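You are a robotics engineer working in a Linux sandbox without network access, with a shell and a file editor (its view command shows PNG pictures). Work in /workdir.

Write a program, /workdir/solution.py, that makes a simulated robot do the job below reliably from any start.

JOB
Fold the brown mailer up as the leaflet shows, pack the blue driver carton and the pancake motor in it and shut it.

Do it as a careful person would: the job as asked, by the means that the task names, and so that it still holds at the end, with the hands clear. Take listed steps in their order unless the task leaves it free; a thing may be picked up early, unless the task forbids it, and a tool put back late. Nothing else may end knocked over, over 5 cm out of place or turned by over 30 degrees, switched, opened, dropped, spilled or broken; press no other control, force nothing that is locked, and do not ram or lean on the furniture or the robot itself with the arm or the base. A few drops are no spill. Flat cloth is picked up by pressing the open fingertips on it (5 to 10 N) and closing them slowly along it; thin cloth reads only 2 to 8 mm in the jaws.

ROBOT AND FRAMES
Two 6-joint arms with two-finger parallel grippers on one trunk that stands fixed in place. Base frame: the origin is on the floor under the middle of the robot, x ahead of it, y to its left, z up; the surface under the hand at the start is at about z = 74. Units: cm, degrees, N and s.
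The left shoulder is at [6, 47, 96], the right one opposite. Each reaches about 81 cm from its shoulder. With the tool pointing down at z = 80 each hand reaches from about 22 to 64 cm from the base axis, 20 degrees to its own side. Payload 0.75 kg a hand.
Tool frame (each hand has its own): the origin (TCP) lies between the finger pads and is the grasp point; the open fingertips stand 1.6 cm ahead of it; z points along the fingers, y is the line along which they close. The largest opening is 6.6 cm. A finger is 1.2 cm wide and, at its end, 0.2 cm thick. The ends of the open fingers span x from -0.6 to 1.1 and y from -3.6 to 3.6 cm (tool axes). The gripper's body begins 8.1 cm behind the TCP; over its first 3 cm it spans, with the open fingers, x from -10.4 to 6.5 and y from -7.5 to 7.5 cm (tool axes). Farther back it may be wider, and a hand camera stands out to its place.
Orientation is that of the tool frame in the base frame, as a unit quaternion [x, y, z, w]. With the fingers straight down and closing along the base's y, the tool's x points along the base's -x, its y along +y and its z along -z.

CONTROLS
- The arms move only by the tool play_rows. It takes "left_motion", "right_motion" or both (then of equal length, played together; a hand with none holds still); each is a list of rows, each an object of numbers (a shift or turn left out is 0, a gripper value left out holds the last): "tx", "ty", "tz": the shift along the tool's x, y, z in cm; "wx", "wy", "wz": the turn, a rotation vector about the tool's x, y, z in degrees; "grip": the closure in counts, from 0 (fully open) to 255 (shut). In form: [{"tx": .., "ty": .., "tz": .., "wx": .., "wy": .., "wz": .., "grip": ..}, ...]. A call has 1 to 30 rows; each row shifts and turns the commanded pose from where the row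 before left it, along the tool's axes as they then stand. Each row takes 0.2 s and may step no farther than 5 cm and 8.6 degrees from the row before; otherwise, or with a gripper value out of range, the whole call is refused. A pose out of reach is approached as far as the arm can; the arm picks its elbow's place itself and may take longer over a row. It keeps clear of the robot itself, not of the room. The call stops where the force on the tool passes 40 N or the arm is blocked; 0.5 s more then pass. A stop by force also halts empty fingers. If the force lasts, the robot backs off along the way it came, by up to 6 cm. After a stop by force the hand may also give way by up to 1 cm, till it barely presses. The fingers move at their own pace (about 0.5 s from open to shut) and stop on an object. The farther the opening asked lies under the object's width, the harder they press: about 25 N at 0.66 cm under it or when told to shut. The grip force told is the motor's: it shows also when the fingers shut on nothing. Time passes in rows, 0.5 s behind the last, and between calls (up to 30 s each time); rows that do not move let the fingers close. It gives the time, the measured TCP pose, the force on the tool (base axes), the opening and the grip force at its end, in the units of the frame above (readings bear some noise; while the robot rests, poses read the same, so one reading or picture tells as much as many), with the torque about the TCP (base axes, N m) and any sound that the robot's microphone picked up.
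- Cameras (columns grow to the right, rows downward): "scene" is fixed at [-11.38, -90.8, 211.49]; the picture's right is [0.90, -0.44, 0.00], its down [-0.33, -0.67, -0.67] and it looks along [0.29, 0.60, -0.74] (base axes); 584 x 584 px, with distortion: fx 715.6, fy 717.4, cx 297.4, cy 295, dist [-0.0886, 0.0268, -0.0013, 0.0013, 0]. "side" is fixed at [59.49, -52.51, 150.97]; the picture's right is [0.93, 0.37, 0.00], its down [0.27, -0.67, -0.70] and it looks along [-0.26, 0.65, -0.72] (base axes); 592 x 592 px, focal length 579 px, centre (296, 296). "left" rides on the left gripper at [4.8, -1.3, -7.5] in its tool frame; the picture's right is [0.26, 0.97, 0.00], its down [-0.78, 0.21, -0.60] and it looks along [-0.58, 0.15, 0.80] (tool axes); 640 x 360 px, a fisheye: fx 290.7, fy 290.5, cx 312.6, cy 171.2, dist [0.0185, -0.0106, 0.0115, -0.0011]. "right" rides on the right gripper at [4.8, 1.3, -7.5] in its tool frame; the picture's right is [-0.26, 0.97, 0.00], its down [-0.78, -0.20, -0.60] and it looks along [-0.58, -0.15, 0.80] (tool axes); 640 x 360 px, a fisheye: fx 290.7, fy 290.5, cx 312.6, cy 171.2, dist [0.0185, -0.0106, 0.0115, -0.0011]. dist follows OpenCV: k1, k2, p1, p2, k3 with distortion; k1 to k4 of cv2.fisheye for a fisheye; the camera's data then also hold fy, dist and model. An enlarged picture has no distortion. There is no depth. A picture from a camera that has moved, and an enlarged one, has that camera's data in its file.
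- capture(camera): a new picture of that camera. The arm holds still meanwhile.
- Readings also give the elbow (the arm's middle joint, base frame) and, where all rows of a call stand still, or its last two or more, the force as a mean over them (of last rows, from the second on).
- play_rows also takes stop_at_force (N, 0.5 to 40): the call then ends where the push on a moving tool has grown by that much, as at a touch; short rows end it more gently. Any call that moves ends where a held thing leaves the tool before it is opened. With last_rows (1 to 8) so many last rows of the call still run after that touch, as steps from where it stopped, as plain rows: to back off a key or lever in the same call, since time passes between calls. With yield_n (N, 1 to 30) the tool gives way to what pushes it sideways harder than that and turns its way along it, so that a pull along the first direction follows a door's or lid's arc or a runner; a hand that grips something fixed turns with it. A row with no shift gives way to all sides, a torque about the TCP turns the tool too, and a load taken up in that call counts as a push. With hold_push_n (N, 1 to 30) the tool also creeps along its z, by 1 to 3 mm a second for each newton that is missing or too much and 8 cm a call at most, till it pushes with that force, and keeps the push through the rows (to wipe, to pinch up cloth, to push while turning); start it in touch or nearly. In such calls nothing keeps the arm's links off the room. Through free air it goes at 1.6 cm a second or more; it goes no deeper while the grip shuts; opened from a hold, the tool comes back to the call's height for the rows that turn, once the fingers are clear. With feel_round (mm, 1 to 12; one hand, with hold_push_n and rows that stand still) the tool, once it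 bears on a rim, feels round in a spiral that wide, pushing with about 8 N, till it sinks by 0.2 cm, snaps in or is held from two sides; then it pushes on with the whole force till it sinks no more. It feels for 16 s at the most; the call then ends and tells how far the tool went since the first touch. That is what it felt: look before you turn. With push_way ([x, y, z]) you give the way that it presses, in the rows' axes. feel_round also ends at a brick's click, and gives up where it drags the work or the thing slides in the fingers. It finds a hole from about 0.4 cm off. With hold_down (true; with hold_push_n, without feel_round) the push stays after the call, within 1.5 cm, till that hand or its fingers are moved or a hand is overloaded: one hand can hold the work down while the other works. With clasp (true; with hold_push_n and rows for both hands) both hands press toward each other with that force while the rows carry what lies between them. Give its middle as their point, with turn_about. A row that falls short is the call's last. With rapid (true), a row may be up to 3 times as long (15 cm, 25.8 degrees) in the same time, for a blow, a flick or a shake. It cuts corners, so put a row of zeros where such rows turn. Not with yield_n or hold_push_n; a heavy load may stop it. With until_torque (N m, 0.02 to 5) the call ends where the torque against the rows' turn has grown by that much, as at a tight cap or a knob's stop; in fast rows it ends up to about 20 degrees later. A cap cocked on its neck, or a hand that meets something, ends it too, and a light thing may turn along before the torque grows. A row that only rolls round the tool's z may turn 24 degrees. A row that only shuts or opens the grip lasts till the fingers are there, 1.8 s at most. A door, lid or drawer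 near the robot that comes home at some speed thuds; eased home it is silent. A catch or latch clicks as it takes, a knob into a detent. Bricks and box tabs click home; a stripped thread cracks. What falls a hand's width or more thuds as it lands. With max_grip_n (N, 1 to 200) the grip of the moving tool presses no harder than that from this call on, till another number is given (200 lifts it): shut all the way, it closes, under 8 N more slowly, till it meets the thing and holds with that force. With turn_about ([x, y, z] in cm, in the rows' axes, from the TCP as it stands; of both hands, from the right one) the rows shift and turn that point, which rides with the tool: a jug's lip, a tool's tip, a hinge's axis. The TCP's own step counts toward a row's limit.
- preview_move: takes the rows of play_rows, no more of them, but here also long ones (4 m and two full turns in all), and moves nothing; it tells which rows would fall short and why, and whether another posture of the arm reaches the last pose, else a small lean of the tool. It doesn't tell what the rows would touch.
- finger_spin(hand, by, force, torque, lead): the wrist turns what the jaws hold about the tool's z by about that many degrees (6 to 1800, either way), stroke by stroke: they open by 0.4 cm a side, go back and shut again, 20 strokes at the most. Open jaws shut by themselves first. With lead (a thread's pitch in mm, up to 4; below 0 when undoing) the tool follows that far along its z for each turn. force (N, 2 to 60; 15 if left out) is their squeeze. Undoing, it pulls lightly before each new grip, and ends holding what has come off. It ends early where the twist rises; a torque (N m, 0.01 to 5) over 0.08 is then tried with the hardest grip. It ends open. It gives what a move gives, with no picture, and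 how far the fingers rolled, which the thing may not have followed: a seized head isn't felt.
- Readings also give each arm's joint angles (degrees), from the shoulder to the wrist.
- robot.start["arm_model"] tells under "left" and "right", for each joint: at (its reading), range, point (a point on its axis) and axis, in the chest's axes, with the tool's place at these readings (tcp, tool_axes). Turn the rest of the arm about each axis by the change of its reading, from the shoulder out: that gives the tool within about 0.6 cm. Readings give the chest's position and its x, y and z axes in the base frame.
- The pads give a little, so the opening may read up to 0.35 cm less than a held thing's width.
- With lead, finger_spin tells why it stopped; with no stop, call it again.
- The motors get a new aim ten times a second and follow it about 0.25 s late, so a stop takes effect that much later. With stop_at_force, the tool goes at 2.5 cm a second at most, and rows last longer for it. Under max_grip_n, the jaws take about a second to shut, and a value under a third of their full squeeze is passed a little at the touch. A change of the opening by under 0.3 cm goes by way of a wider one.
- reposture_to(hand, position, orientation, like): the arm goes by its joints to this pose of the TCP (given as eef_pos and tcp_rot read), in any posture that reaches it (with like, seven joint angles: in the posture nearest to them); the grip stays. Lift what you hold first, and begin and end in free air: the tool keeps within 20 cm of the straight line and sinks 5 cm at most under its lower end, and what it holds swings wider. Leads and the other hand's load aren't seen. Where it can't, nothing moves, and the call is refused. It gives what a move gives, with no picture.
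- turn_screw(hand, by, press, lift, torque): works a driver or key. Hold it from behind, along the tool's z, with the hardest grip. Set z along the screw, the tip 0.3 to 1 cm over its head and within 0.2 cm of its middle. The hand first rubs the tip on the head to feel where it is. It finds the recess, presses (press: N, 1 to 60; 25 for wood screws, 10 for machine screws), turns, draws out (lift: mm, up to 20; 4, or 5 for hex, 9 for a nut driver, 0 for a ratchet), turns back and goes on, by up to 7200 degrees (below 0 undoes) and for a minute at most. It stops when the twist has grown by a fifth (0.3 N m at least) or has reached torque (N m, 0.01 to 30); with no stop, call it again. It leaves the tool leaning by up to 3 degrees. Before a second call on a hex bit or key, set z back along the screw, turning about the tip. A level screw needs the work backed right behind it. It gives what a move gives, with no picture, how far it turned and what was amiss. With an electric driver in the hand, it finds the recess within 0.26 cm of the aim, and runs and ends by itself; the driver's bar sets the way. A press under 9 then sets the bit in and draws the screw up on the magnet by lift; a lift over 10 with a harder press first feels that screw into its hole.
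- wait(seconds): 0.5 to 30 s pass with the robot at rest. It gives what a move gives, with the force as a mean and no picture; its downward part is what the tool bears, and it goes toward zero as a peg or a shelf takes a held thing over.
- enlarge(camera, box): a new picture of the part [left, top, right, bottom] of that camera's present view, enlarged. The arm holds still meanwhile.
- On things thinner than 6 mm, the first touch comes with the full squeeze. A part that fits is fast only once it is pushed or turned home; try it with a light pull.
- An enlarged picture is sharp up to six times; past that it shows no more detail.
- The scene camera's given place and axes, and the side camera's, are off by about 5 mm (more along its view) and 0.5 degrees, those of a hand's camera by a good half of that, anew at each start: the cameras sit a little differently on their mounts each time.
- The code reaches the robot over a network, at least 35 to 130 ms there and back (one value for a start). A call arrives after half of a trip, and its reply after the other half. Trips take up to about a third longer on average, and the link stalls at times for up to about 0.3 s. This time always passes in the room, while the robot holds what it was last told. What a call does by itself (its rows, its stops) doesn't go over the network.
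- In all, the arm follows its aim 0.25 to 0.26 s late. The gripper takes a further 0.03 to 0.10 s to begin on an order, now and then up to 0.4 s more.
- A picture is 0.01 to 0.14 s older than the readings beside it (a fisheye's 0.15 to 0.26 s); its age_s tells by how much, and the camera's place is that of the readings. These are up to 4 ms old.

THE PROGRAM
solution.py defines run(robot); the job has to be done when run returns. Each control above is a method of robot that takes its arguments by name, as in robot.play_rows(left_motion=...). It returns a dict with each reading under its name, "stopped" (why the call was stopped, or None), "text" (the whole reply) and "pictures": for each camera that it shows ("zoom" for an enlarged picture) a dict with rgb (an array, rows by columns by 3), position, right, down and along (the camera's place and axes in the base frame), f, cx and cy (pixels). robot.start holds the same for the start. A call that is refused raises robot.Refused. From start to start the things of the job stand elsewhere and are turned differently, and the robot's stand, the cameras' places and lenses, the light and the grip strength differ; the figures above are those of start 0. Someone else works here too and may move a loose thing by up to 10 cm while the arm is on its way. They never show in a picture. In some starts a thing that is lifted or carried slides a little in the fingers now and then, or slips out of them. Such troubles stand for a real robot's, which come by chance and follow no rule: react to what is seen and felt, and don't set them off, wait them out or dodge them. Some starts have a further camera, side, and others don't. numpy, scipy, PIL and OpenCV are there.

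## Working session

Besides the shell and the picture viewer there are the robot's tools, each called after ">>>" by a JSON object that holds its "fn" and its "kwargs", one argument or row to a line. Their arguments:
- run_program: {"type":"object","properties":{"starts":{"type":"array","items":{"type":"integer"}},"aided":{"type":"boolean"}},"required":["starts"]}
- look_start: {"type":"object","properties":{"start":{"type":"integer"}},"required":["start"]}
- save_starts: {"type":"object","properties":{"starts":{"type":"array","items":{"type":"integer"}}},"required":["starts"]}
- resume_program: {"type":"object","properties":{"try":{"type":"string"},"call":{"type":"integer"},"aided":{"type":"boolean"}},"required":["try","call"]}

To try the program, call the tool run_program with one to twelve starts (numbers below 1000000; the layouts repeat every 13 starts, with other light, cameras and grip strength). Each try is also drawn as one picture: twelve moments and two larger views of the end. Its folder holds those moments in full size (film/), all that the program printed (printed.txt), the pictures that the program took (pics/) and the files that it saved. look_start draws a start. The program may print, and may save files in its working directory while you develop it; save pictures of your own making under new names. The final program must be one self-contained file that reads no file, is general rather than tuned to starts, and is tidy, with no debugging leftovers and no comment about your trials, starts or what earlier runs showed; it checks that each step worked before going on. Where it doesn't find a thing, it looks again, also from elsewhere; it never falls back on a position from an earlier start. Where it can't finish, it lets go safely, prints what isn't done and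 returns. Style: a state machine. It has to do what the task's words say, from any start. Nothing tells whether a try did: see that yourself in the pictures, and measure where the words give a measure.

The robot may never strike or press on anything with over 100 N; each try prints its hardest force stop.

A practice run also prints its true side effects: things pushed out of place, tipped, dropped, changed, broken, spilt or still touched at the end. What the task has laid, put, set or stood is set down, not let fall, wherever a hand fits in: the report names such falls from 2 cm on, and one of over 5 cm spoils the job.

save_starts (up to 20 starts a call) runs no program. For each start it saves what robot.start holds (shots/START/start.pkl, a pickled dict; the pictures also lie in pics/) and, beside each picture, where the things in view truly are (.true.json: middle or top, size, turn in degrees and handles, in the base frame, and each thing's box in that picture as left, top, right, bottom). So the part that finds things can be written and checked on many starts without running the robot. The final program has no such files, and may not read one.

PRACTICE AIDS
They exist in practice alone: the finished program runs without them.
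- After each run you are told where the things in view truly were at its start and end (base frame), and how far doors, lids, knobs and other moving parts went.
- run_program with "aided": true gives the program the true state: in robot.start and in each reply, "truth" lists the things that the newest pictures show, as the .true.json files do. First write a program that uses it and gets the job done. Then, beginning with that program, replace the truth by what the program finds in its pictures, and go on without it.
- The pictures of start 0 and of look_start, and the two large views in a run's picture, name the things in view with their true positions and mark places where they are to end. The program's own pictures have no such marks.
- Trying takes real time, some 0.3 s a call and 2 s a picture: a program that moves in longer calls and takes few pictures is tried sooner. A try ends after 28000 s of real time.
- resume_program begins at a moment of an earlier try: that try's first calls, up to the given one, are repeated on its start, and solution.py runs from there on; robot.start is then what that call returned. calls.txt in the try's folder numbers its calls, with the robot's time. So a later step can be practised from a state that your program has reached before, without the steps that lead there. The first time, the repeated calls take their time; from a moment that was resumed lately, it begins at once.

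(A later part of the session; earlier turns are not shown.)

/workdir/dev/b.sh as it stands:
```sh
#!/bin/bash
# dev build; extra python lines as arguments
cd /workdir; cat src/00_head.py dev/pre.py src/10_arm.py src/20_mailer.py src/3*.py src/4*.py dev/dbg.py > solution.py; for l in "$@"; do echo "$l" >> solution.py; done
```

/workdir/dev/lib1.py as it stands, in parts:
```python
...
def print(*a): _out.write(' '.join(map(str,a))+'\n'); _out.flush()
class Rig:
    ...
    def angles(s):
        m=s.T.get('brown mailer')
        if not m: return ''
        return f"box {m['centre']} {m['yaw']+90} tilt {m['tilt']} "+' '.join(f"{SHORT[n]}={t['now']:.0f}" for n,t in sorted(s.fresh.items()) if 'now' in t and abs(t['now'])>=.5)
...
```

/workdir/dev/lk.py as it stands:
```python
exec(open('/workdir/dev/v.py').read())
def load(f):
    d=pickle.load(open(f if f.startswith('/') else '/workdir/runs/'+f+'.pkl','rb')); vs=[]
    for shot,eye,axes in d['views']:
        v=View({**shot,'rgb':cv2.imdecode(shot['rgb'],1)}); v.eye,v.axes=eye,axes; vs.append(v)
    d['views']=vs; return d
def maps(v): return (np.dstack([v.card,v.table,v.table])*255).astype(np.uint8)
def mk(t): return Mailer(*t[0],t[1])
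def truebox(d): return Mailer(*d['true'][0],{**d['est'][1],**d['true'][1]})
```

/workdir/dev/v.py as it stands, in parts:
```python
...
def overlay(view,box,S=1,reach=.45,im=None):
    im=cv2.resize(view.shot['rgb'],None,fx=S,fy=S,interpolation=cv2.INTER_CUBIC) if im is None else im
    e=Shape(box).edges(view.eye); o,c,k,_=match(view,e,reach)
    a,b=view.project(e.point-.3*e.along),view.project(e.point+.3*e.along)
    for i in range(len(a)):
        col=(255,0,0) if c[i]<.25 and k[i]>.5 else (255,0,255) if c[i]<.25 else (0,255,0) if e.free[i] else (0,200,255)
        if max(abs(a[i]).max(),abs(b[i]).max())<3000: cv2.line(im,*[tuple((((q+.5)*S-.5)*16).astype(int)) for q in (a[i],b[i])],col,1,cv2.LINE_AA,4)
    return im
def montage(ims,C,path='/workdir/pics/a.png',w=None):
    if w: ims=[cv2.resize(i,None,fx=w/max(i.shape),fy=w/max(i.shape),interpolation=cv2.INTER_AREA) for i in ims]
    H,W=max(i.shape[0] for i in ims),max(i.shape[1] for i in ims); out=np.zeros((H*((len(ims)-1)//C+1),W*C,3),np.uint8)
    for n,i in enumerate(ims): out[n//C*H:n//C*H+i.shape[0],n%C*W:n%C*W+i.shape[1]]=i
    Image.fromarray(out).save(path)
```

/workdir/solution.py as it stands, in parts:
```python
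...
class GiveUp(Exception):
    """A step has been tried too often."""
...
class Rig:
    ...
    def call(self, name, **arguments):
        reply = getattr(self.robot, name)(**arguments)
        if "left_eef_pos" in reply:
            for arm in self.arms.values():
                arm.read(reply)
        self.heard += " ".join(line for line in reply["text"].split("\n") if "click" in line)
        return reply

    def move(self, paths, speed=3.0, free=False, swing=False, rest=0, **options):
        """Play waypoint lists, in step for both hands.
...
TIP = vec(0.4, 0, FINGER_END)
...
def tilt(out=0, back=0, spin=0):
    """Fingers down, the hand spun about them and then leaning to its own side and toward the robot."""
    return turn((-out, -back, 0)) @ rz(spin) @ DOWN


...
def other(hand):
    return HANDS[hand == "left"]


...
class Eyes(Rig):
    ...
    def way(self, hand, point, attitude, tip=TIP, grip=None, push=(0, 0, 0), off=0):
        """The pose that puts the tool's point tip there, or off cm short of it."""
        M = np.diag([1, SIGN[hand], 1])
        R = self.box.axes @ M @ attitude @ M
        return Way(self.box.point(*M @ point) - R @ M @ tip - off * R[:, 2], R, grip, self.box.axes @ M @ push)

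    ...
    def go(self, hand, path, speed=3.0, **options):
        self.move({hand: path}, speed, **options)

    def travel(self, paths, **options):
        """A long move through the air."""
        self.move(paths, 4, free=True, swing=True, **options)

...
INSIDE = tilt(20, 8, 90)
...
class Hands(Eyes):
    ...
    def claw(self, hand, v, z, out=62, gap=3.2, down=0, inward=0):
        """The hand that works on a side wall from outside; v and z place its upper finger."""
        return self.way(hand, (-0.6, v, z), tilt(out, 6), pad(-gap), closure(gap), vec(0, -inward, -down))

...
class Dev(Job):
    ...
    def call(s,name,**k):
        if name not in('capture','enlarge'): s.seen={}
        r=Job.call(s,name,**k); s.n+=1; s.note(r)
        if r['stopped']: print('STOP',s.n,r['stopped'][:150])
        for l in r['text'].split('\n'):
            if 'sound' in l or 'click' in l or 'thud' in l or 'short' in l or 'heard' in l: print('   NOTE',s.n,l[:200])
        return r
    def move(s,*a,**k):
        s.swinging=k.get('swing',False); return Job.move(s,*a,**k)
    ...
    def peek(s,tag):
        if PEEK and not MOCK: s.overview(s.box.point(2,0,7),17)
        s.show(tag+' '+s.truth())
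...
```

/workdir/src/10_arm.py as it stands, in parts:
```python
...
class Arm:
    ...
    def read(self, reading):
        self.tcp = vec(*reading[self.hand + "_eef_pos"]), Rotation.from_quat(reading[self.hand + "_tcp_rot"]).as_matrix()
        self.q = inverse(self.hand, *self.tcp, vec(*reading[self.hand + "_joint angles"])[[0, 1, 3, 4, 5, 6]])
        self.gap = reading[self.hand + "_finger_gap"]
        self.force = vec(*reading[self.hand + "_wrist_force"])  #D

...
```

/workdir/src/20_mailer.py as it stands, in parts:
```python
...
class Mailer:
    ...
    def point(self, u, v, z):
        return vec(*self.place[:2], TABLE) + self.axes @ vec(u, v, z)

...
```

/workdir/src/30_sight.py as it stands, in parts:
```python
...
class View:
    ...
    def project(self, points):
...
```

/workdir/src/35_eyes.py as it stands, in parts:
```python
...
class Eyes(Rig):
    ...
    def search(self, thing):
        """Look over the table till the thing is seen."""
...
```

```bash
cd /workdir && cat src/10_arm.py; cat dev/v.py
```

```text
# ---------------------------------------------------------------- the arms

UPPER_ARM, FOREARM, HAND, KINK = 30.594, 30.0, 20.0, 11.31
FINGER_END = 1.6
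SOFTNESS = vec(0.7, 0.2, 0.22, 1.2, 0.5, 3.0)  # degrees for each N m
LIMITS = np.array([[-175, -104, 2, -175, -105, -175], [175, 70, 178, 175, 126, 175]], float)  #D


def shoulder(hand):
    return vec(6, 47 * SIGN[hand], 96)


def links(hand, q):
    """TCP pose, joint axes and points on these axes for joint angles q."""
    m = -SIGN[hand]
    waist = rz(m * q[0])
    fore = waist @ ry(q[1] + q[2])
    rolled = fore @ rz(m * q[3])
    R = rolled @ ry(q[4]) @ rz(m * q[5])
    top = shoulder(hand)
    elbow = top + UPPER_ARM * waist @ vec(sin(q[1] + KINK), 0, cos(q[1] + KINK))
    wrist = elbow + FOREARM * fore[:, 2]
    axes = np.array([m * UP, waist[:, 1], waist[:, 1], m * fore[:, 2], rolled[:, 1], m * R[:, 2]])
    return wrist + HAND * R[:, 2], R, axes, np.array([top, top, elbow, wrist, wrist, wrist])


def forward(hand, q):
    return links(hand, q)[:2]


def inverse(hand, p, R, near=None):
    m = -SIGN[hand]
    w = p - HAND * R[:, 2] - shoulder(hand)
    heading = np.degrees(np.arctan2(w[1], w[0]))
    bend = np.arccos(np.clip((w @ w - UPPER_ARM ** 2 - FOREARM ** 2) / (2 * UPPER_ARM * FOREARM), -1, 1))
    lean = np.arctan2(np.hypot(w[0], w[1]), w[2]) - np.arctan2(FOREARM * np.sin(bend), UPPER_ARM + FOREARM * np.cos(bend))
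    lean, bend = np.degrees(lean) - KINK, np.degrees(bend) + KINK
    M = (rz(heading) @ ry(lean + bend)).T @ R
    a, b, c = np.degrees([np.arctan2(M[1, 2], M[0, 2]), np.arccos(np.clip(M[2, 2], -1, 1)), np.arctan2(M[2, 1], -M[2, 0])])
    if near is None:
        return vec(m * heading, lean, bend, m * a, b, m * c)
    both = [vec(m * heading, lean, bend, m * (a + k), s * b, m * (c + k)) for k, s in ((0, 1), (180, -1))]
    for q in both:
        q[[3, 5]] = near[[3, 5]] + wrap(q[[3, 5]] - near[[3, 5]])
    return min(both, key=lambda q: np.abs(q - near).sum())


def jacobian(hand, q):
    """TCP shift (cm) and turn (degrees) per degree of each joint."""
    p, _, axes, points = links(hand, q)
    return np.vstack([np.radians(np.cross(axes, p - points)).T, axes.T])


def weight(hand, q):
    """Rough torque of gravity on each joint, in N m."""
    _, R, axes, pts = links(hand, q)
    masses = ((0.8, 0.25 * pts[0] + 0.75 * pts[2], 2), (0.9, (pts[2] + pts[3]) / 2, 3), (1.0, pts[3] + 8 * R[:, 2], 5))
    torque = np.zeros(6)
    for kg, at, n in masses:
        torque[:n] -= 0.0981 * kg * np.cross(axes[:n], at - pts[:n])[:, 2]
    return torque


def true_pose(hand, q, cal):
    """Where the tool really is for joint readings q. cal: joint offsets, camera mount, flex, base."""
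    p, R = forward(hand, q + joint_error(hand, q, cal))
    Q = turn(cal[18:21])
    return shoulder(hand) + Q @ (p - shoulder(hand)) + cal[15:18], Q @ R


def joint_error(hand, q, cal):
    return cal[:6] + weight(hand, q) * vec(0, cal[12], cal[13], cal[14], cal[14], 0)


Way = namedtuple("Way", "p R grip push", defaults=(None, np.zeros(3)))


class Arm:
    """One arm: its calibration, and a learnt model of how its soft joints trail their command."""

    def __init__(self, hand, reading):
        self.hand = hand
        self.cal = np.zeros(21)
        self.read(reading)
        self.lag = vec(0.1, 0.17, 0.23, 0.21, 0.27, 0.1, 0.08, 0.055, 0.14, 0.065, 0.45)
        self.cov = np.diag(np.r_[np.zeros(6), np.full(6, 0.06), 0.015, 0.02, 0.02, 0.03, 0.2] ** 2)
        self.restart(0.5)

    def read(self, reading):
        self.tcp = vec(*reading[self.hand + "_eef_pos"]), Rotation.from_quat(reading[self.hand + "_tcp_rot"]).as_matrix()
        self.q = inverse(self.hand, *self.tcp, vec(*reading[self.hand + "_joint angles"])[[0, 1, 3, 4, 5, 6]])
        self.gap = reading[self.hand + "_finger_gap"]
        self.force = vec(*reading[self.hand + "_wrist_force"])  #D

    @property
    def pose(self):
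        return true_pose(self.hand, self.q, self.cal)

    @property
    def goal(self):
        return Way(*true_pose(self.hand, self.q_goal, self.cal), None, self.push)

    def restart(self, doubt):
        """Guess the commanded pose of the arm at rest, to within doubt."""
        self.way, self.run = np.zeros(6), np.zeros(6)
        self.command, self.q_goal, self.push = forward(self.hand, self.q - self.trail(self.q) @ self.lag), self.q, np.zeros(3)
        self.cov[:6] = 0
        self.cov[:, :6] = 0
        self.cov[:6, :6] = np.eye(6) * doubt ** 2

    def joints(self, p, R, near=None):
        """The joint readings at which the tool really has this pose."""
        Q, top = turn(self.cal[18:21]), shoulder(self.hand)
        q = inverse(self.hand, top + Q.T @ (p - self.cal[15:18] - top), Q.T @ R, near)
        return q - joint_error(self.hand, q, self.cal)

    def trail(self, q):
        """Joint lag as a linear function of self.lag: friction, its growth with load, and sag."""
        g = weight(self.hand, q)
        M = np.zeros((6, 11))
        M[:, :6] = -np.diag(self.way)
        M[1, 6], M[2, 7] = -self.way[1] * abs(g[1]), -self.way[2] * abs(g[2])
        M[1, 8], M[2, 9], M[3, 10], M[4, 10] = g[1:5]
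        return M

    def row(self, q, push):
        """The row that brings the joints to q in spite of their lag, pushing with this force at the fingertips."""
        step = q - self.q_goal
        self.way = np.clip(self.way + step / 0.08, -1, 1)
        self.run = np.where(step * self.run < 0, 0, self.run) + step
        self.q_goal, self.push = q, push
        p, R, axes, points = links(self.hand, q)
        wind_up = SOFTNESS * (np.cross(axes, p + FINGER_END * R[:, 2] - points) @ push) / 100
        (p0, R0), (p1, R1) = self.command, forward(self.hand, q - self.trail(q) @ self.lag + wind_up)
        shift, spin = R0.T @ (p1 - p0), turn_of(R0.T @ R1)
        shift, spin = shift / max(1, np.linalg.norm(shift) / 4.95), spin / max(1, np.linalg.norm(spin) / 8.5)
        self.command = p0 + R0 @ shift, R0 @ turn(spin)
        carry = np.eye(17)
        carry[:3, 3:6] = -np.radians(skew(R0 @ shift))
        self.cov = carry @ self.cov @ carry.T
        return dict(zip(("tx", "ty", "tz", "wx", "wy", "wz"), map(float, np.r_[shift, spin])))

    def learn(self, far_out):
        """Kalman update of the commanded pose and the lag from a reading taken in the air.

        Near the work, a reading that is far off is put down to a touch and left aside.
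        """
        q = inverse(self.hand, *self.command, self.q)
        M, J = self.trail(q), jacobian(self.hand, self.q)
        p, R = forward(self.hand, q + M @ self.lag)
        miss = np.r_[self.tcp[0] - p, turn_of(self.tcp[1] @ R.T)]
        if np.linalg.norm(miss[:3]) > 0.8:
            if not far_out and np.trace(self.cov[:3, :3]) < 0.3:
                return
            self.cov[:6, :6] += np.eye(6) * (miss @ miss)
        H = np.hstack([np.eye(6), J @ M])
        spread = np.where(np.abs(self.run) > 0.3, 0.14, 0.4)
        noise = J @ np.diag(spread ** 2) @ J.T + np.diag(vec(0.02, 0.02, 0.02, 0.08, 0.08, 0.08) ** 2)
        self.cov[:6, :6] += np.eye(6) * 0.02 ** 2
        K = self.cov @ H.T @ np.linalg.inv(H @ self.cov @ H.T + noise)
        x = K @ miss
        self.cov = (np.eye(17) - K @ H) @ self.cov
        self.command = self.command[0] + x[:3], turn(x[3:6]) @ self.command[1]
        self.lag = self.lag + x[6:]

    def leg(self, q, push, end, swing):
        """The joints along the way from q to end, as a function of the share gone, and that way's size."""
        p, R = true_pose(self.hand, q, self.cal)
        shift, spin = end.p - p, turn_of(R.T @ end.R)
        if swing:
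            step = self.joints(end.p, end.R) - q

            def along(s, near=None):
                now = q + s * step
                for _ in range(4):
                    now[:3] += np.linalg.solve(jacobian(self.hand, now)[:3, :3], p + s * shift - true_pose(self.hand, now, self.cal)[0])
                return now, push + s * (end.push - push)

            turns = [forward(self.hand, along(s)[0])[1] for s in np.linspace(0, 1, 6)]
            rate = 5 * max(np.linalg.norm(turn_of(a.T @ b)) for a, b in zip(turns, turns[1:]))
            return along, (np.linalg.norm(shift), max(rate, np.abs(step).max() / 1.5))
        size = max(np.linalg.norm(shift), np.linalg.norm(end.push - push) / 10), np.linalg.norm(spin)
        return lambda s, near: (self.joints(p + s * shift, R @ turn(s * spin), near), push + s * (end.push - push)), size


class Rig:
    """Both arms, moved through waypoints given as true poses."""

    def __init__(self, robot):
        self.robot = robot
        self.arms = {hand: Arm(hand, robot.start) for hand in HANDS}
        self.heard = ""
        self.load = None

    def call(self, name, **arguments):
        reply = getattr(self.robot, name)(**arguments)
        if "left_eef_pos" in reply:
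            for arm in self.arms.values():
                arm.read(reply)
        self.heard += " ".join(line for line in reply["text"].split("\n") if "click" in line)
        return reply

    def move(self, paths, speed=3.0, free=False, swing=False, rest=0, **options):
        """Play waypoint lists, in step for both hands.

        speed is in cm a row. free: it ends in the air, so the lag can be learnt. swing: the wrist turns by its joints.
        """
        paths = {hand: path if isinstance(path, list) else [path] for hand, path in paths.items()}
        tracks = {hand: [(self.arms[hand].q_goal, self.arms[hand].push, None)] for hand in paths}
        count = max(map(len, paths.values()))
        for i in range(count):
            ends = {hand: path[min(i, len(path) - 1)] for hand, path in paths.items()}
            legs = {hand: self.arms[hand].leg(*tracks[hand][-1][:2], end, swing) for hand, end in ends.items()}
            length = max(max(cm / speed, degrees / min(7, 2 + 3 * speed)) for _, (cm, degrees) in legs.values())
            shares = list(np.linspace(0, 1, max(1, int(np.ceil(length))) + 1)[1:])
            if free and i == count - 1 and speed > 1 and length > 0.5:
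                shares[-1:] = [1 - k / len(shares) for k in (0.35, 0.12, 0)]
            for hand, (along, _) in legs.items():
                for s in shares:
                    tracks[hand].append(along(s, tracks[hand][-1][0]) + (ends[hand].grip,))
        self.play({hand: track[1:] + track[-1:] * rest for hand, track in tracks.items()}, options)
        for hand in paths:
            if "hold_push_n" in options:
                self.arms[hand].cov[:3, :3] += np.eye(3)
        for attempt in range(3 * free):
            for hand in paths:
                self.arms[hand].learn(swing)
            astray = [hand for hand in paths if np.linalg.norm(self.arms[hand].pose[0] - self.arms[hand].goal.p) > 0.5]
            if not astray or attempt == 2:
                break
            print("astray", astray, [self.arms[hand].pose[0] - self.arms[hand].goal.p for hand in astray])  #D
            self.play({hand: tracks[hand][-1:] * 2 for hand in astray}, options)

    def play(self, tracks, options):
        """Send the steps of a move.

        A row that falls short ends a call, and so does card that slides in the fingers; then the rest is sent again.
        """
        while any(tracks.values()):
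            motion, commands = {hand + "_motion": [] for hand in tracks}, {hand: [] for hand in tracks}
            for hand, track in tracks.items():
                for q, push, grip in track[:30]:
                    motion[hand + "_motion"].append(dict(self.arms[hand].row(q, push), **({} if grip is None else {"grip": int(grip)})))
                    commands[hand].append(self.arms[hand].command)
            reply = self.call("play_rows", **motion, **options)
            stop, short = reply["stopped"] or "", dict(re.findall(r"(left|right) hand out of reach.*?row (\d+)", reply["text"]))
            done = min(map(int, [30, *short.values(), *re.findall(r"row (\d+)", stop)]))
            for hand in tracks:
                self.arms[hand].command = commands[hand][:done][-1]
            for hand in HANDS if stop else short:
                self.arms[hand].restart(1.0)
            if "left the tool" in stop and self.load:
                thing, self.load = self.load, None
                raise Trouble(f"the {thing.name} has slipped out")
            if stop and "left the tool" not in stop:
                raise Trouble(stop.split(";")[0])
            tracks = {hand: track[done:] for hand, track in tracks.items()}
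import pickle,json,time,glob,sys
for f in ('00_head','10_arm','20_mailer','30_sight','35_eyes'): exec(compile(open(f'/workdir/src/{f}.py').read(),f,'exec'))
from PIL import Image
np.set_printoptions(precision=2,suppress=True,linewidth=200)
def overlay(view,box,S=1,reach=.45,im=None):
    im=cv2.resize(view.shot['rgb'],None,fx=S,fy=S,interpolation=cv2.INTER_CUBIC) if im is None else im
    e=Shape(box).edges(view.eye); o,c,k,_=match(view,e,reach)
    a,b=view.project(e.point-.3*e.along),view.project(e.point+.3*e.along)
    for i in range(len(a)):
        col=(255,0,0) if c[i]<.25 and k[i]>.5 else (255,0,255) if c[i]<.25 else (0,255,0) if e.free[i] else (0,200,255)
        if max(abs(a[i]).max(),abs(b[i]).max())<3000: cv2.line(im,*[tuple((((q+.5)*S-.5)*16).astype(int)) for q in (a[i],b[i])],col,1,cv2.LINE_AA,4)
    return im
def montage(ims,C,path='/workdir/pics/a.png',w=None):
    if w: ims=[cv2.resize(i,None,fx=w/max(i.shape),fy=w/max(i.shape),interpolation=cv2.INTER_AREA) for i in ims]
    H,W=max(i.shape[0] for i in ims),max(i.shape[1] for i in ims); out=np.zeros((H*((len(ims)-1)//C+1),W*C,3),np.uint8)
    for n,i in enumerate(ims): out[n//C*H:n//C*H+i.shape[0],n%C*W:n%C*W+i.shape[1]]=i
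    Image.fromarray(out).save(path)
```

```bash
cd /workdir && cat > dev/roll.py <<'E'
import glob,re,sys
for d in sorted(sum((glob.glob(f'/workdir/runs/{a}_*') for a in sys.argv[2:]),[])):
    L=open(d+'/out.txt').read().split('\n')
    for i,l in enumerate(L):
        if l.startswith('--- rolling the '+sys.argv[1]):
            o=[];n=0
            for m in L[i+1:i+14]:
                if 'LOOK' in m: o.append(re.search(r' d(\[.*?\])',m)[1]); break
                if '] up' in m: o.append('up '+re.findall(r'e=(\[.*?\])',m)[sys.argv[1]=='right'])
                if '] rolled' in m: o.append('ro '+' '.join(re.findall(r'e=(\[.*?\])',m)))
                if '] seated' in m and not n: n=1;o.append('se '+re.findall(r'e=(\[.*?\])',m)[sys.argv[1]=='right'])
                if 'no click' in m: o.append('NO')
            print(d.split('/')[-1].replace('_start','/'),re.sub(' +',' ',' '.join(o)))
E
python3 dev/roll.py right 103 105; python3 - <<'E'
exec(open('/workdir/dev/lk.py').read())
ims=[]
for n in ('17','18','19'):
    d=load('105_start62/look'+n); b=mk(d['est']); print({k:round(v) for k,v in b.angles.items()})
    for v in d['views'][:(2 if n!='17' else 3)][(2 if n=='17' else 0):]:
        im=overlay(v,b,3); x,y=(3*v.project(b.point(0,-11,3))).astype(int); r=300
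        x=np.clip(x,r,im.shape[1]-r); y=np.clip(y,r,im.shape[0]-r)
        ims.append(im[y-r:y+r,x-r:x+r])
montage(ims,3)
E
```

```text
103/36 up [ 0.45 -0.26 0.52] ro [0.36 0.01 0.01] [-0.26 -0.33 -0.57] se [-0.18 -0.02 -0.3 ] [ 0.25 -0.15 -1.64]
103/37 up [ 0.63 -0.3 0.49] ro [ 0.34 -0.09 0.17] [-0.07 -0.38 -0.53] se [-0.22 -0.03 -0.25] [ 0.09 -0.03 -1.54]
103/38 up [ 0.37 -0.19 0.29] ro [ 0.24 -0.18 0.13] [-0.09 -0.34 -0.64] se [-0.24 -0.12 -0.35] [ 0.2 -0.08 -1.55]
103/39 up [ 0.54 -0.22 0.39] ro [ 0.37 -0.09 0.2 ] [-0.12 -0.35 -0.64] se [-0.16 -0.03 -0.33] [ 0.15 -0.09 -1.84]
103/40 up [ 0.44 -0.27 0.38] ro [ 0.39 -0.08 0.07] [ 0.01 -0.34 -0.58] se [-0.14 -0.14 -0.27] [ 0.07 -0.08 -1.27]
103/41 up [ 0.39 -0.3 0.25] ro [ 0.48 -0.02 0.15] [-0.24 -0.26 -0.6 ] se [-0.24 -0.07 -0.34] [ 0.21 -0.01 -2.18]
103/42 up [ 0.55 -0.11 0.38] ro [0.61 0.07 0.16] [-0. -0.27 -0.54] se [-0.03 -0.01 -0.31] [ 0.21 -0.1 -0.93]
103/43 up [ 0.43 -0.21 0.42] ro [0.73 0.07 0.29] [-0.23 -0.32 -0.54] se [-0.19 -0.06 -0.4 ] [ 0.55 -0.09 -3.31]
103/44 up [ 0.37 -0.22 0.32] ro [ 0.28 -0.07 0.1 ] [-0.08 -0.27 -0.52] se [-0.09 -0.12 -0.31] [ 0.08 -0.13 -1.56]
103/45 up [ 0.26 -0.29 0.01] ro [ 0.23 0.01 -0.07] [-0.05 -0.4 -0.58] se [-0.2 -0.07 -0.27] [ 0.08 -0.19 -1.16]
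103/46 up [ 0.44 -0.25 0.39] ro [0.86 0.22 0.26] [-0.22 -0.27 -0.54] se [-0.12 0. -0.27] [ 0.41 -0.06 -2.22]
103/47 up [ 0.3 -0.26 0.17] ro [ 0.34 -0.07 0.08] [-0.09 -0.29 -0.51] se [-0.13 0.04 -0.21] [ 0.05 -0.18 -1.54]
105/57 up [ 0.61 -0.26 0.41] ro [ 0.51 -0.14 0.11] [ 0.02 -0.3 -0.57] se [-0.17 0. -0.2 ] [ 0.04 -0.17 -1.46]
105/60 up [ 0.57 -0.28 0.44] ro [ 0.26 -0.11 0.22] [-0.17 -0.33 -0.6 ] se [-0.18 -0.01 -0.25] [ 0.25 -0.01 -1.4 ]
105/61 up [ 0.39 -0.27 0.36] ro [0.28 0.01 0.15] [-0.12 -0.37 -0.55] se [-0.16 -0.06 -0.3 ] [ 0.12 -0.11 -1.89]
105/62 up [ 0.4 -0.22 0.39] ro [ 0.28 -0.27 0.03] [ 0.31 -0.79 -0.66] NO NO se [-0.14 -0.05 -0.14] [ 1.13 -1.96 2.7 ]
105/62 up [ 0.04 -0.4 -0.44] ro [ 1.07 0.27 -0.24] [-1.21 0.42 -1.23] NO NO se [-1.01 -0.93 -2.58] [ 2.18 11.74 -12.46]
105/62 up [0.82 0.64 2.08] ro [0.79 0.2 0.03] [0.76 0.74 2.42] NO NO se [-0.88 -1.03 -3.59] [-0.76 -0.89 -3.73]
105/62 up [0.53 0.68 2. ] ro [0.7 0.68 0.04] [0.78 0.64 2.34] NO NO se [-0.86 -1.19 -3.43] [-0.29 -1.29 -7.37]
105/62 
105/63 up [ 0.44 -0.23 0.32] ro [ 0.73 -0.18 0.27] [-0.18 -0.36 -0.57] se [-0.15 -0.12 -0.24] [ 0.1 -0.21 -1.61]
105/64 up [ 0.44 -0.29 0.4 ] ro [ 0.35 -0.06 0.11] [-0.11 -0.36 -0.61] se [-0.27 -0.06 -0.31] [ 0.15 -0.12 -0.39]
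105/65 up [ 0.41 -0.19 0.39] ro [ 0.31 -0.1 0.12] [-0.15 -0.3 -0.57] se [-0.25 -0.07 -0.33] [ 0.09 -0.07 -1.75]
105/66 up [ 0.54 -0.2 0.08] ro [0.62 0.06 0.3 ] [ 0.12 -0.19 -0.48] se [-0. 0.03 -0.12] [ 0.11 -0.01 -0.76]
105/67 up [ 0.45 -0.29 0.39] ro [0.64 0.06 0.21] [-0.13 -0.3 -0.49] se [-0.29 -0.05 -0.21] [ 0.09 -0.08 -1.61]
105/68 up [ 0.45 -0.23 0.25] ro [ 0.25 -0. 0.04] [-0.1 -0.27 -0.54] se [-0.15 -0.04 -0.24] [ 0.17 -0.12 -1.7 ]
105/69 up [ 0.44 -0.18 0.4 ] ro [ 0.41 -0.11 0.2 ] [-0.05 -0.33 -0.59] se [-0.13 -0.1 -0.27] [ 0.14 -0.23 -1.53]
105/70 up [ 0.53 -0.09 0.36] ro [ 0.15 -0.05 0.04] [-0.09 -0.27 -0.57] se [-0.02 -0.09 -0.26] [ 0.07 -0.21 -0.85]
{'floor': 0, 'front': 72, 'back': 76, 'lid': 4, 'tuck': 1, 'left front ear': 84, 'left back ear': 86, 'left outer': 0, 'left top': 0, 'left inner': 1, 'left wing': 1, 'right front ear': 88, 'right back ear': 87, 'right outer': 0, 'right top': 0, 'right inner': 20, 'right wing': 1}
{'floor': 0, 'front': 86, 'back': 87, 'lid': 5, 'tuck': 1, 'left front ear': 84, 'left back ear': 87, 'left outer': 0, 'left top': 1, 'left inner': 1, 'left wing': 0, 'right front ear': 88, 'right back ear': 87, 'right outer': 0, 'right top': 0, 'right inner': 20, 'right wing': 2}
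{'floor': 0, 'front': 86, 'back': 85, 'lid': 4, 'tuck': 0, 'left front ear': 84, 'left back ear': 87, 'left outer': -1, 'left top': 1, 'left inner': 1, 'left wing': 1, 'right front ear': 90, 'right back ear': 91, 'right outer': 51, 'right top': 42, 'right inner': 68, 'right wing': 1}
```

View /workdir/pics/a.png

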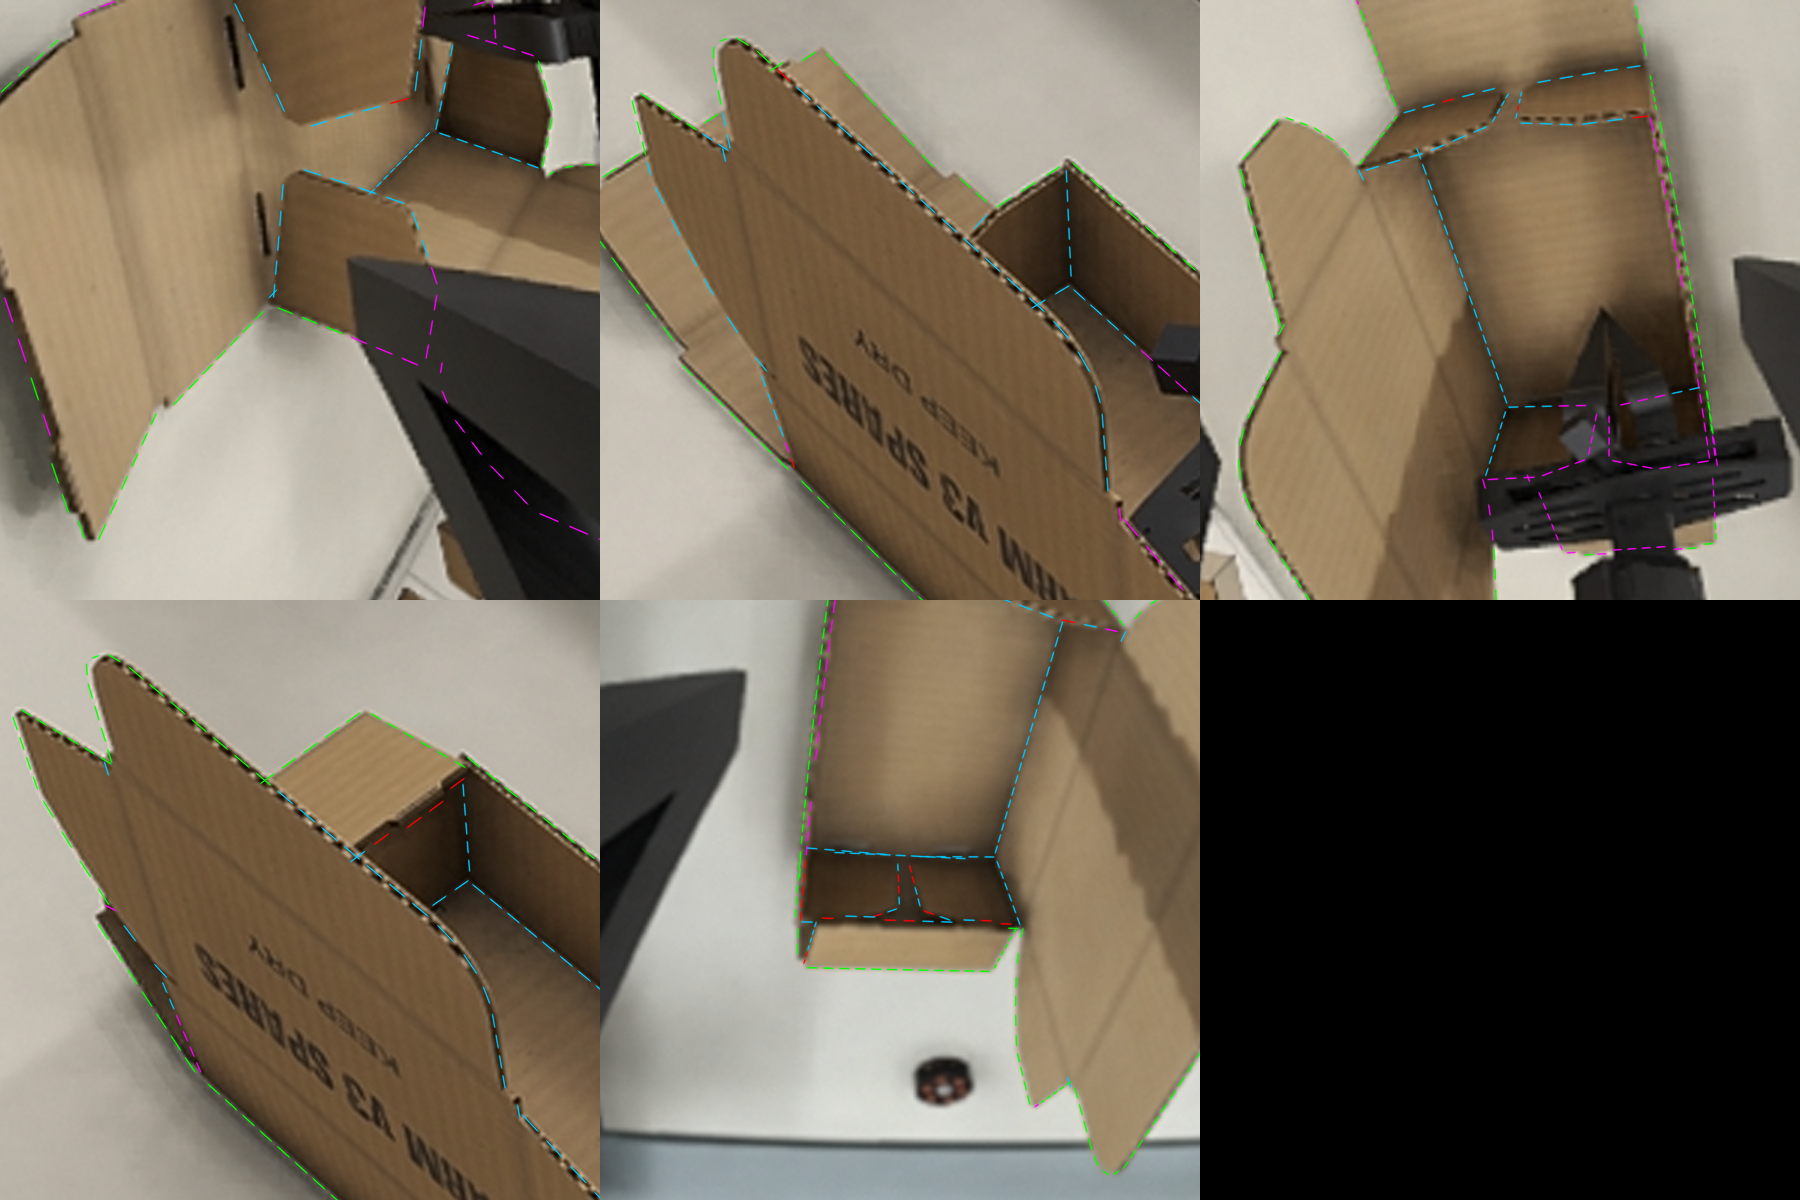

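```bash
cd /workdir && cat dev/res.py dev/p_sprung.py dev/pre.py; sed -n 330,480p src/40_job.py; cat src/20_mailer.py
```

```text
import sys,pickle,glob
def pts(name): return pickle.load(open(glob.glob(f'/workdir/runs/{name}')[0]+'/points.pkl','rb'))
if len(sys.argv)<3: print([(p['n'],p['state']) for p in pts(sys.argv[1])]); sys.exit()
import numpy as np
L=[[p for p in pts(a) if p['n']==int(n)][-1] for a,n in zip(sys.argv[1::2],sys.argv[2::2])]
print('RESUME='+repr(L).replace('np.float64','float'))
_peek=Dev.peek
def peek(s,tag):
    _peek(s,tag)
    pick='left' if int(s.arms['left'].cal[0]*1000)%2 else 'right'
    if tag=='up' and s.what==f'rolling the {pick} wall' and s.tries[s.what]==1 and not MOCK: raise Trouble('forced')
Dev.peek=peek

import pickle, time, builtins
np.set_printoptions(precision=2,suppress=True,linewidth=220)
_out=open('out.txt','w')
def print(*a):
    _out.write(' '.join(map(str,a))+'\n'); _out.flush()
MOCK=False
        self.show('seated')  #D
        self.go(hand, [self.claw(hand, v, z, out, 0) for v, z in ((8.6, 7.2), (10, 9), (22, 11))], 2, free=True)

    def pick(self, thing, place):
        """Take a close look at the thing, grip it across its width and raise it a little."""
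        hand = thing.hand
        for _ in range(4):
            seen = find(self.downward(hand, place, 25), thing)
            print("hover", thing.name, place, seen)  #D
            if seen is not None and np.linalg.norm(seen[:2] - place[:2]) < 3.5:
                break
            place = self.search(thing) if seen is None else seen
        else:
            raise Trouble(f"the {thing.name} isn't seen from close by")
        R = rz(seen[2] + 180) @ CARRY

        def over(z, grip=None):
            return Way(vec(*seen[:2], TABLE + z) - R @ TIP, R, grip)

        self.travel({hand: over(4, OPEN)})
        self.go(hand, over(0.4), 1.2, rest=1)
        if self.arms[hand].pose[0][2] > over(1.1).p[2]:
            raise Trouble(f"a finger came down on the {thing.name}")
        self.load = thing
        self.go(hand, over(0.4, SHUT), rest=4, max_grip_n=20)
        self.check_grip(thing)
        self.go(hand, over(2.4), 1, free=True)
        self.check_grip(thing)

    def check_grip(self, thing):
        print("gap", self.arms[thing.hand].gap)  #D
        if not -0.6 < self.arms[thing.hand].gap - thing.width < 0.3:
            raise Trouble(f"the {thing.name} isn't held well")

    def put_aside(self, thing, at):
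        hand, R = thing.hand, rz(180) @ CARRY
        self.go(hand, [Way(vec(*at, TABLE + z) - R @ TIP, R) for z in (2.4, 0.4)], 2)
        self.load = None
        self.go(hand, self.arms[hand].goal._replace(grip=OPEN), rest=2)
        self.go(hand, Way(self.arms[hand].goal.p + 10 * UP, R), free=True, max_grip_n=200)

    def put_in(self, thing):
        """Set the thing down in this hand's half of the mailer."""
        hand = thing.hand

        def at(v, z, grip=None):
            return self.way(hand, (-0.4, v, z), CARRY, grip=grip)

        self.travel({hand: at(27, 3)})
        self.check_grip(thing)
        self.go(hand, [at(17, 9), at(3.2, 9)], 3, free=True)
        self.go(hand, at(3.2, CARD + 0.45), 1.5)
        self.show(f'down {self.arms[hand].gap}', (hand,))  #D
        self.load = None
        self.go(hand, at(3.2, CARD + 0.45, closure(thing.width + 0.8)), rest=3)
        self.go(hand, [at(3.2, 3), at(3.2, 9.5), at(24, 12)], 3, free=True, max_grip_n=200)

    def on_lid(self, v, ahead, r=8.0):
        """The point r up the lid and ahead of its middle plane."""
        return self.box.spot("lid", 12.23 + r, v, ahead)

    def straddle(self, hand, first, second, attitude):
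        """The pose with one pad's end at the first point and the other plumb with the second, leaning like attitude."""
        z, span = attitude[:, 2], second - first
        span[2] = -span[:2] @ z[:2] / z[2]
        y = unit(span) * np.sign(span @ attitude[:, 1])
        gap = min(WIDE, np.linalg.norm(span))
        return self.way(hand, first + unit(span) * gap / 2, np.column_stack([np.cross(y, z), y, z]), grip=closure(gap))

    def turn_wings(self):
        """Both hands at once: one finger backs the lid from the front while the other brings the wing round."""
        def turning(hand, angle, up=0):
            v, ahead, back = (np.interp(angle, (0, 60, 108), ends) for ends in ((7.0, 6.4, 5.2), (0.7, 0.8, 0.7), (25, 33, 33)))
            second = self.box.spot("left wing", 20.23, 12.7, np.interp(angle, (0, 80), (-1.3, -0.6)), left_wing=angle)
            pose = self.straddle(hand, self.on_lid(v, ahead + max(0, -angle / 25)), second, tilt(10, back, 20))
            return pose._replace(p=pose.p + up * UP)

        def both(*steps):
            return {hand: [turning(hand, *step) for step in steps] for hand in HANDS}

        self.travel({hand: self.way(hand, (-1, 22, 26), tilt(0, 20, -15), grip=OPEN) for hand in HANDS})
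        self.move(both((-18, 11), (-18,)), 2, free=True)
        self.move(both((0,), (20,), (40,), (60,), (80,), (95,), (108,)), 0.6)
        self.call("wait", seconds=3)
        self.peek('turned')  #D
        self.move(both((90,), (70,), (50,), (35,), (35, 11)), 1.5, free=True)
        self.box.angles.update({hand + " wing": 56 for hand in HANDS})

    def pinch_wings(self):
        """Squeeze each wing far over against the lid, so that it springs back no farther than square."""
        def pinching(hand, angle, slack=0, out=0):
            second = self.box.spot("left wing", 19.5, 12.7, np.interp(angle, (90, 150), (-0.6, -0.15)), left_wing=angle)
            second += (-slack, out, 0.8 * out)
            first = vec(self.on_lid(0, np.interp(angle, (90, 120), (-0.8, -0.15)), 7.3)[0], *second[1:])
            return self.straddle(hand, first, second, tilt(45, 0, 90))

        def both(*steps):
            return {hand: [pinching(hand, *step) for step in steps] for hand in HANDS}

        start = min(58, *(self.box.angles[hand + " wing"] - 12 for hand in HANDS))
        self.travel(both((start, 0, 12)))
        self.move(both((start,)), 2, free=True)
        self.move(both((70,), (90,), (110,), (130,), (145,), (160,)), 0.6)
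        self.call("wait", seconds=5)
        self.peek('pinched')  #D
        self.move(both((160, 0.8), (140, 0.4), (120, 0.4), (100, 0.4), (85, 0.4), (80, 3)), 0.4, rest=3)
        self.peek('opened')  #D
        self.move(both((80, 3, 12)), 2, free=True)
        self.box.angles.update({hand + " wing": 92 for hand in HANDS})

    def behind(self, hand, off=0, v=5.5, force=0):
        """Shut fingertips behind the back wall, so that the mailer can't slide away."""
        return self.way(hand, self.box.spot("back", 11, v, -0.5 - off), tilt(48, -32), grip=SHUT, push=(-force, 0, 0))

    def crease_tuck(self):
        """Pinch the tuck from above and turn it about its crease."""
        hand, stop = HANDS
        upright, start = self.box.angles["back"] + self.box.angles["lid"] - 90, self.box.angles["tuck"]

        def turned(angle, gap=0, push=0, off=0):
            point = self.box.spot("tuck", 23.65 + 1.2, -3.5, tuck=angle)
            return self.way(hand, point, ry(-angle - upright) @ tilt(22, 0, -90), grip=closure(gap), push=(push, 0, -push / 2), off=off)

        self.travel({stop: self.behind(stop, 2, 22)})
        self.travel({hand: turned(start, 4, off=8)})
        self.move({hand: turned(start, 4), stop: [self.behind(stop, 1.5), self.behind(stop)]}, 2, free=True)
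        self.go(hand, turned(start), rest=3)
        self.move({hand: [turned(a, push=3) for a in np.linspace(start + 15, 98, 6)], stop: self.behind(stop, force=2)}, 1)
        self.call("wait", seconds=4)
        self.peek('turned')  #D
        self.move({hand: [turned(75, push=2), turned(52)], stop: self.behind(stop)}, 1.5)
        self.go(hand, [turned(52, 3), turned(50, 3, off=1), turned(50, 3, off=8)], 1.5, free=True)
        self.go(stop, [self.behind(stop, 2), self.behind(stop, 2, 22)], free=True)
        self.box.angles["tuck"] = 51

    def tuck_in(self):
        """Press the tuck in with one finger, pinch it against the lid, and carry both over till the tuck is behind the front wall."""
        (hand, stop), v = HANDS, -3.5

        def corner(lid, tuck, slack=WIDE, along=0, ahead=0, up=0):
            """along pushes toward the lid's crease, ahead round it."""
            attitude = tilt(np.interp(lid, (10, 50), (26, 18)), np.interp(lid, (5, 60), (-6, 25)), -90)
            front = self.box.spot("tuck", 23.65 + np.interp(tuck, (70, 105), (4.3, 3.6)), v, -0.25, lid=lid, tuck=tuck)
            crease, below, lower = (self.box.spot("lid", u, v, z, lid=lid) for u, z in ((23.65, -0.15), (23.65, 0.85), (22.65, -0.15)))
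            across, below = attitude[:, 1], below - crease
            gap = min(WIDE, (crease - front) @ below / (across @ below) + slack)
            push = along * (lower - crease) + ahead * below
            return self.way(hand, front + across * gap / 2 + up * UP, attitude, grip=closure(gap), push=push)

        def both(*steps):
            poses = [corner(*step) for step in steps]


# ---------------------------------------------------------------- the mailer
# Its own axes: u runs from the front wall to the lid, v to the left, z up from the table.

CARD = 0.3
Panel = namedtuple("Panel", "parent pivot axis outline")


def cut_blank():
    panels = {}

    def add(name, parent, pivot, axis, outline):
        panels[name] = Panel(parent, vec(*pivot, 0), vec(*axis, 0), np.array(outline, float))

    def both_halves(half):
        return half + [(u, -v) for u, v in half[::-1] if v]

    add("floor", None, (5.9, 0), (0, 1), both_halves([(-5.9, 9.83), (5.9, 9.83)]))
    add("front", "floor", (-5.9, 0), (0, 1), both_halves([(-5.9, 9.48), (-12.19, 9.48), (-12.19, 1.05), (-11.45, 0.74), (-11.14, 0)]))
    add("back", "floor", (5.9, 0), (0, -1), both_halves([(5.9, 9.48), (12.23, 9.48)]))
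    add("lid", "back", (12.23, 0), (0, -1), both_halves([(12.23, 8.72), (23.65, 8.72)]))
    add("tuck", "lid", (23.65, 0), (0, -1), both_halves([(23.65, 8.27), (27.4, 8.27), (28.4, 8.0), (29.1, 7.3), (29.38, 6.3)]))
    ear = [(6.23, 9.48), (12.03, 9.48), (11.82, 12.55), (10.4, 15.08), (6.65, 15.08), (6.23, 14.62)]
    inner = [(5.68, 16.82), (5.35, 23.0), (4.28, 23.0), (4.1, 23.33), (2.2, 23.33), (2.03, 23.0)]
    wing = [(12.48, 8.72), (23.07, 8.72), (21.15, 14.15), (17.35, 14.15), (15.4, 12.9), (13.8, 11.5), (12.8, 10.05)]
    for side, m in SIGN.items():
        for name, parent, v, outline in (
                ("front ear", "front", 9.48, [(-u, v) for u, v in ear]),
                ("back ear", "back", 9.48, ear),
                ("outer", "floor", 9.83, [(-6.05, 9.83), (6.05, 9.83), (6.05, 16.14), (-6.05, 16.14)]),
                ("top", side + " outer", 16.14, [(-5.68, 16.14), (5.68, 16.14), (5.68, 16.82), (-5.68, 16.82)]),
                ("inner", side + " top", 16.82, inner + [(-u, v) for u, v in inner[::-1]]),
                ("wing", "lid", 8.72, wing)):
            add(side + " " + name, parent, (0, m * v), (m, 0), [(u, m * w) for u, w in outline])
    return panels


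PANELS = cut_blank()
HINGES = list(PANELS)


class Mailer:
    """The mailer's place on the table and the angles of its creases (0 is flat). The floor's angle is how far it has rocked back."""

    def __init__(self, x, y, yaw, angles=None):
        self.place = vec(x, y, yaw)
        self.angles = {**dict.fromkeys(HINGES, 0.0), **(angles or {})}

    def copy(self, **angles):
        return Mailer(*self.place, {**self.angles, **angles})

    @property
    def axes(self):
        return rz(self.place[2])

    def point(self, u, v, z):
        return vec(*self.place[:2], TABLE) + self.axes @ vec(u, v, z)

    def frames(self):
        """For each panel the turn and shift that take it from the flat blank to where it is."""
        frames = {}
        for name, panel in PANELS.items():
            R, t = frames[panel.parent] if panel.parent else (self.axes, self.point(0, 0, CARD / 2))
            Q = turn(panel.axis * self.angles[name])
            frames[name] = R @ Q, t + R @ (panel.pivot - Q @ panel.pivot)
        return frames

    def spot(self, name, u, v, z=0, **angles):
        """Where, in the mailer's axes, the point u, v, z of a flat panel has got to, or would with other angles."""
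        R, t = Mailer(0, 0, 0, {**self.angles, **{key.replace("_", " "): a for key, a in angles.items()}}).frames()[name]
        return R @ vec(u, v, z) + t - TABLE * UP
```

```bash
cd /workdir && python3 dev/res.py 105_start62 && cat > dev/p_roll.py <<'E'
def roll_side(self, hand):
    roller = other(hand)
    def outside(*pose, **push): return self.claw(hand, *pose, **push)
    def inside(v, z, outward=0, down=0):
        return self.way(roller, (-0.9, -v, z), tilt(29, 9, 90), TIP + (0.5, 0, 0), push=(0, -outward, -down))
    def pk(t):
        self.call('capture',camera=roller); self.call('capture',camera=hand); self.peek(t)
    before = outside(24.3, 1.3, 50, 0)
    under = (21.7, 0.9, 50), (20.4, 2.2, 50), (18.7, 1.4, 50), (17.4, 3.6, 55), (15.9, 5.9, 58)
    rising = [outside(v, z, out, 0) for v, z, out in under] + [outside(13.3, 7.9), outside(10, 9), outside(7.6, 8.6)]
    self.travel({hand: outside(26, 10, 50, 0)})
    self.go(hand, before, 2, free=True)
    self.go(hand, rising + [outside(8.2, 7.3, down=5)], 0.8)
    pk('up')
    self.holder = None
    self.go(roller, [self.way(roller, (-1.2, 3.3, z), INSIDE) for z in (0.6, 4)] + [inside(0, 10), inside(6.2, 9.8)], 2, free=True)
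    pk('above')
    for i,(a,b) in enumerate(zip([outside(8.2, 7.3, down=5), outside(8.2, 7, down=8), outside(8.3, 6.9, down=8, inward=2),
                      outside(8.3, 6.9, down=8, inward=5), outside(8.3, 6.9, down=5, inward=8)],
               [inside(6.2, 6.5, 0, 3), inside(6.3, 4.8, 1, 3), inside(7.2, 3.1, 2, 3),
                        inside(8.3, 2.1, 5, 3), inside(9, 1.5, 8, 3)])):
        self.move({hand:a,roller:b},0.4); pk(f'step{i}')
    raise GiveUp('until')
Dev.roll_side=roll_side
E
sh dev/b.sh "$(python3 dev/res.py 105_start62 246)" "STRICT=True" && cat dev/p_roll.py >> solution.py && tail -30 solution.py | cut -c1-150
```

```text
[(0, 'calibrate'), (26, 'clear_table'), (43, 'clear_table'), (53, 'clear_table'), (59, 'place_blank'), (72, 'place_blank'), (72, 'front_wall'), (88, 'front_wall'), (102, 'front_wall'), (120, 'front_wall'), (120, 'back_wall'), (138, 'back_wall'), (151, 'back_wall'), (151, 'square_up'), (163, 'square_up'), (174, 'square_up'), (174, 'ears'), (181, 'ears'), (189, 'ears'), (197, 'ears'), (205, 'ears'), (213, 'ears'), (221, 'ears'), (221, 'side_walls'), (233, 'side_walls'), (246, 'side_walls'), (269, 'side_walls'), (276, 'side_walls'), (298, 'side_walls'), (305, 'side_walls'), (318, 'side_walls'), (341, 'side_walls'), (348, 'side_walls'), (371, 'side_walls'), (378, 'side_walls')]
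    try: job.work(); print('DONE',job.t,round(time.time()-job.t0),job.truth())
    except GiveUp as reason:
        print('GAVE UP',reason,job.t,round(time.time()-job.t0))
        if not STRICT and not UNTIL and not MOCK: job.give_up(reason)
RESUME=[{'n': 246, 'state': 'side_walls', 'box': ([36.48728810145348, 0.367371510088805, 1.0315023303605009], {'floor': -0.0007653742214921912, 'front
STRICT=True
def roll_side(self, hand):
    roller = other(hand)
    def outside(*pose, **push): return self.claw(hand, *pose, **push)
    def inside(v, z, outward=0, down=0):
        return self.way(roller, (-0.9, -v, z), tilt(29, 9, 90), TIP + (0.5, 0, 0), push=(0, -outward, -down))
    def pk(t):
        self.call('capture',camera=roller); self.call('capture',camera=hand); self.peek(t)
    before = outside(24.3, 1.3, 50, 0)
    under = (21.7, 0.9, 50), (20.4, 2.2, 50), (18.7, 1.4, 50), (17.4, 3.6, 55), (15.9, 5.9, 58)
    rising = [outside(v, z, out, 0) for v, z, out in under] + [outside(13.3, 7.9), outside(10, 9), outside(7.6, 8.6)]
    self.travel({hand: outside(26, 10, 50, 0)})
    self.go(hand, before, 2, free=True)
    self.go(hand, rising + [outside(8.2, 7.3, down=5)], 0.8)
    pk('up')
    self.holder = None
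    self.go(roller, [self.way(roller, (-1.2, 3.3, z), INSIDE) for z in (0.6, 4)] + [inside(0, 10), inside(6.2, 9.8)], 2, free=True)
    pk('above')
    for i,(a,b) in enumerate(zip([outside(8.2, 7.3, down=5), outside(8.2, 7, down=8), outside(8.3, 6.9, down=8, inward=2),
                      outside(8.3, 6.9, down=8, inward=5), outside(8.3, 6.9, down=5, inward=8)],
               [inside(6.2, 6.5, 0, 3), inside(6.3, 4.8, 1, 3), inside(7.2, 3.1, 2, 3),
                        inside(8.3, 2.1, 5, 3), inside(9, 1.5, 8, 3)])):
        self.move({hand:a,roller:b},0.4); pk(f'step{i}')
    raise GiveUp('until')
Dev.roll_side=roll_side
```

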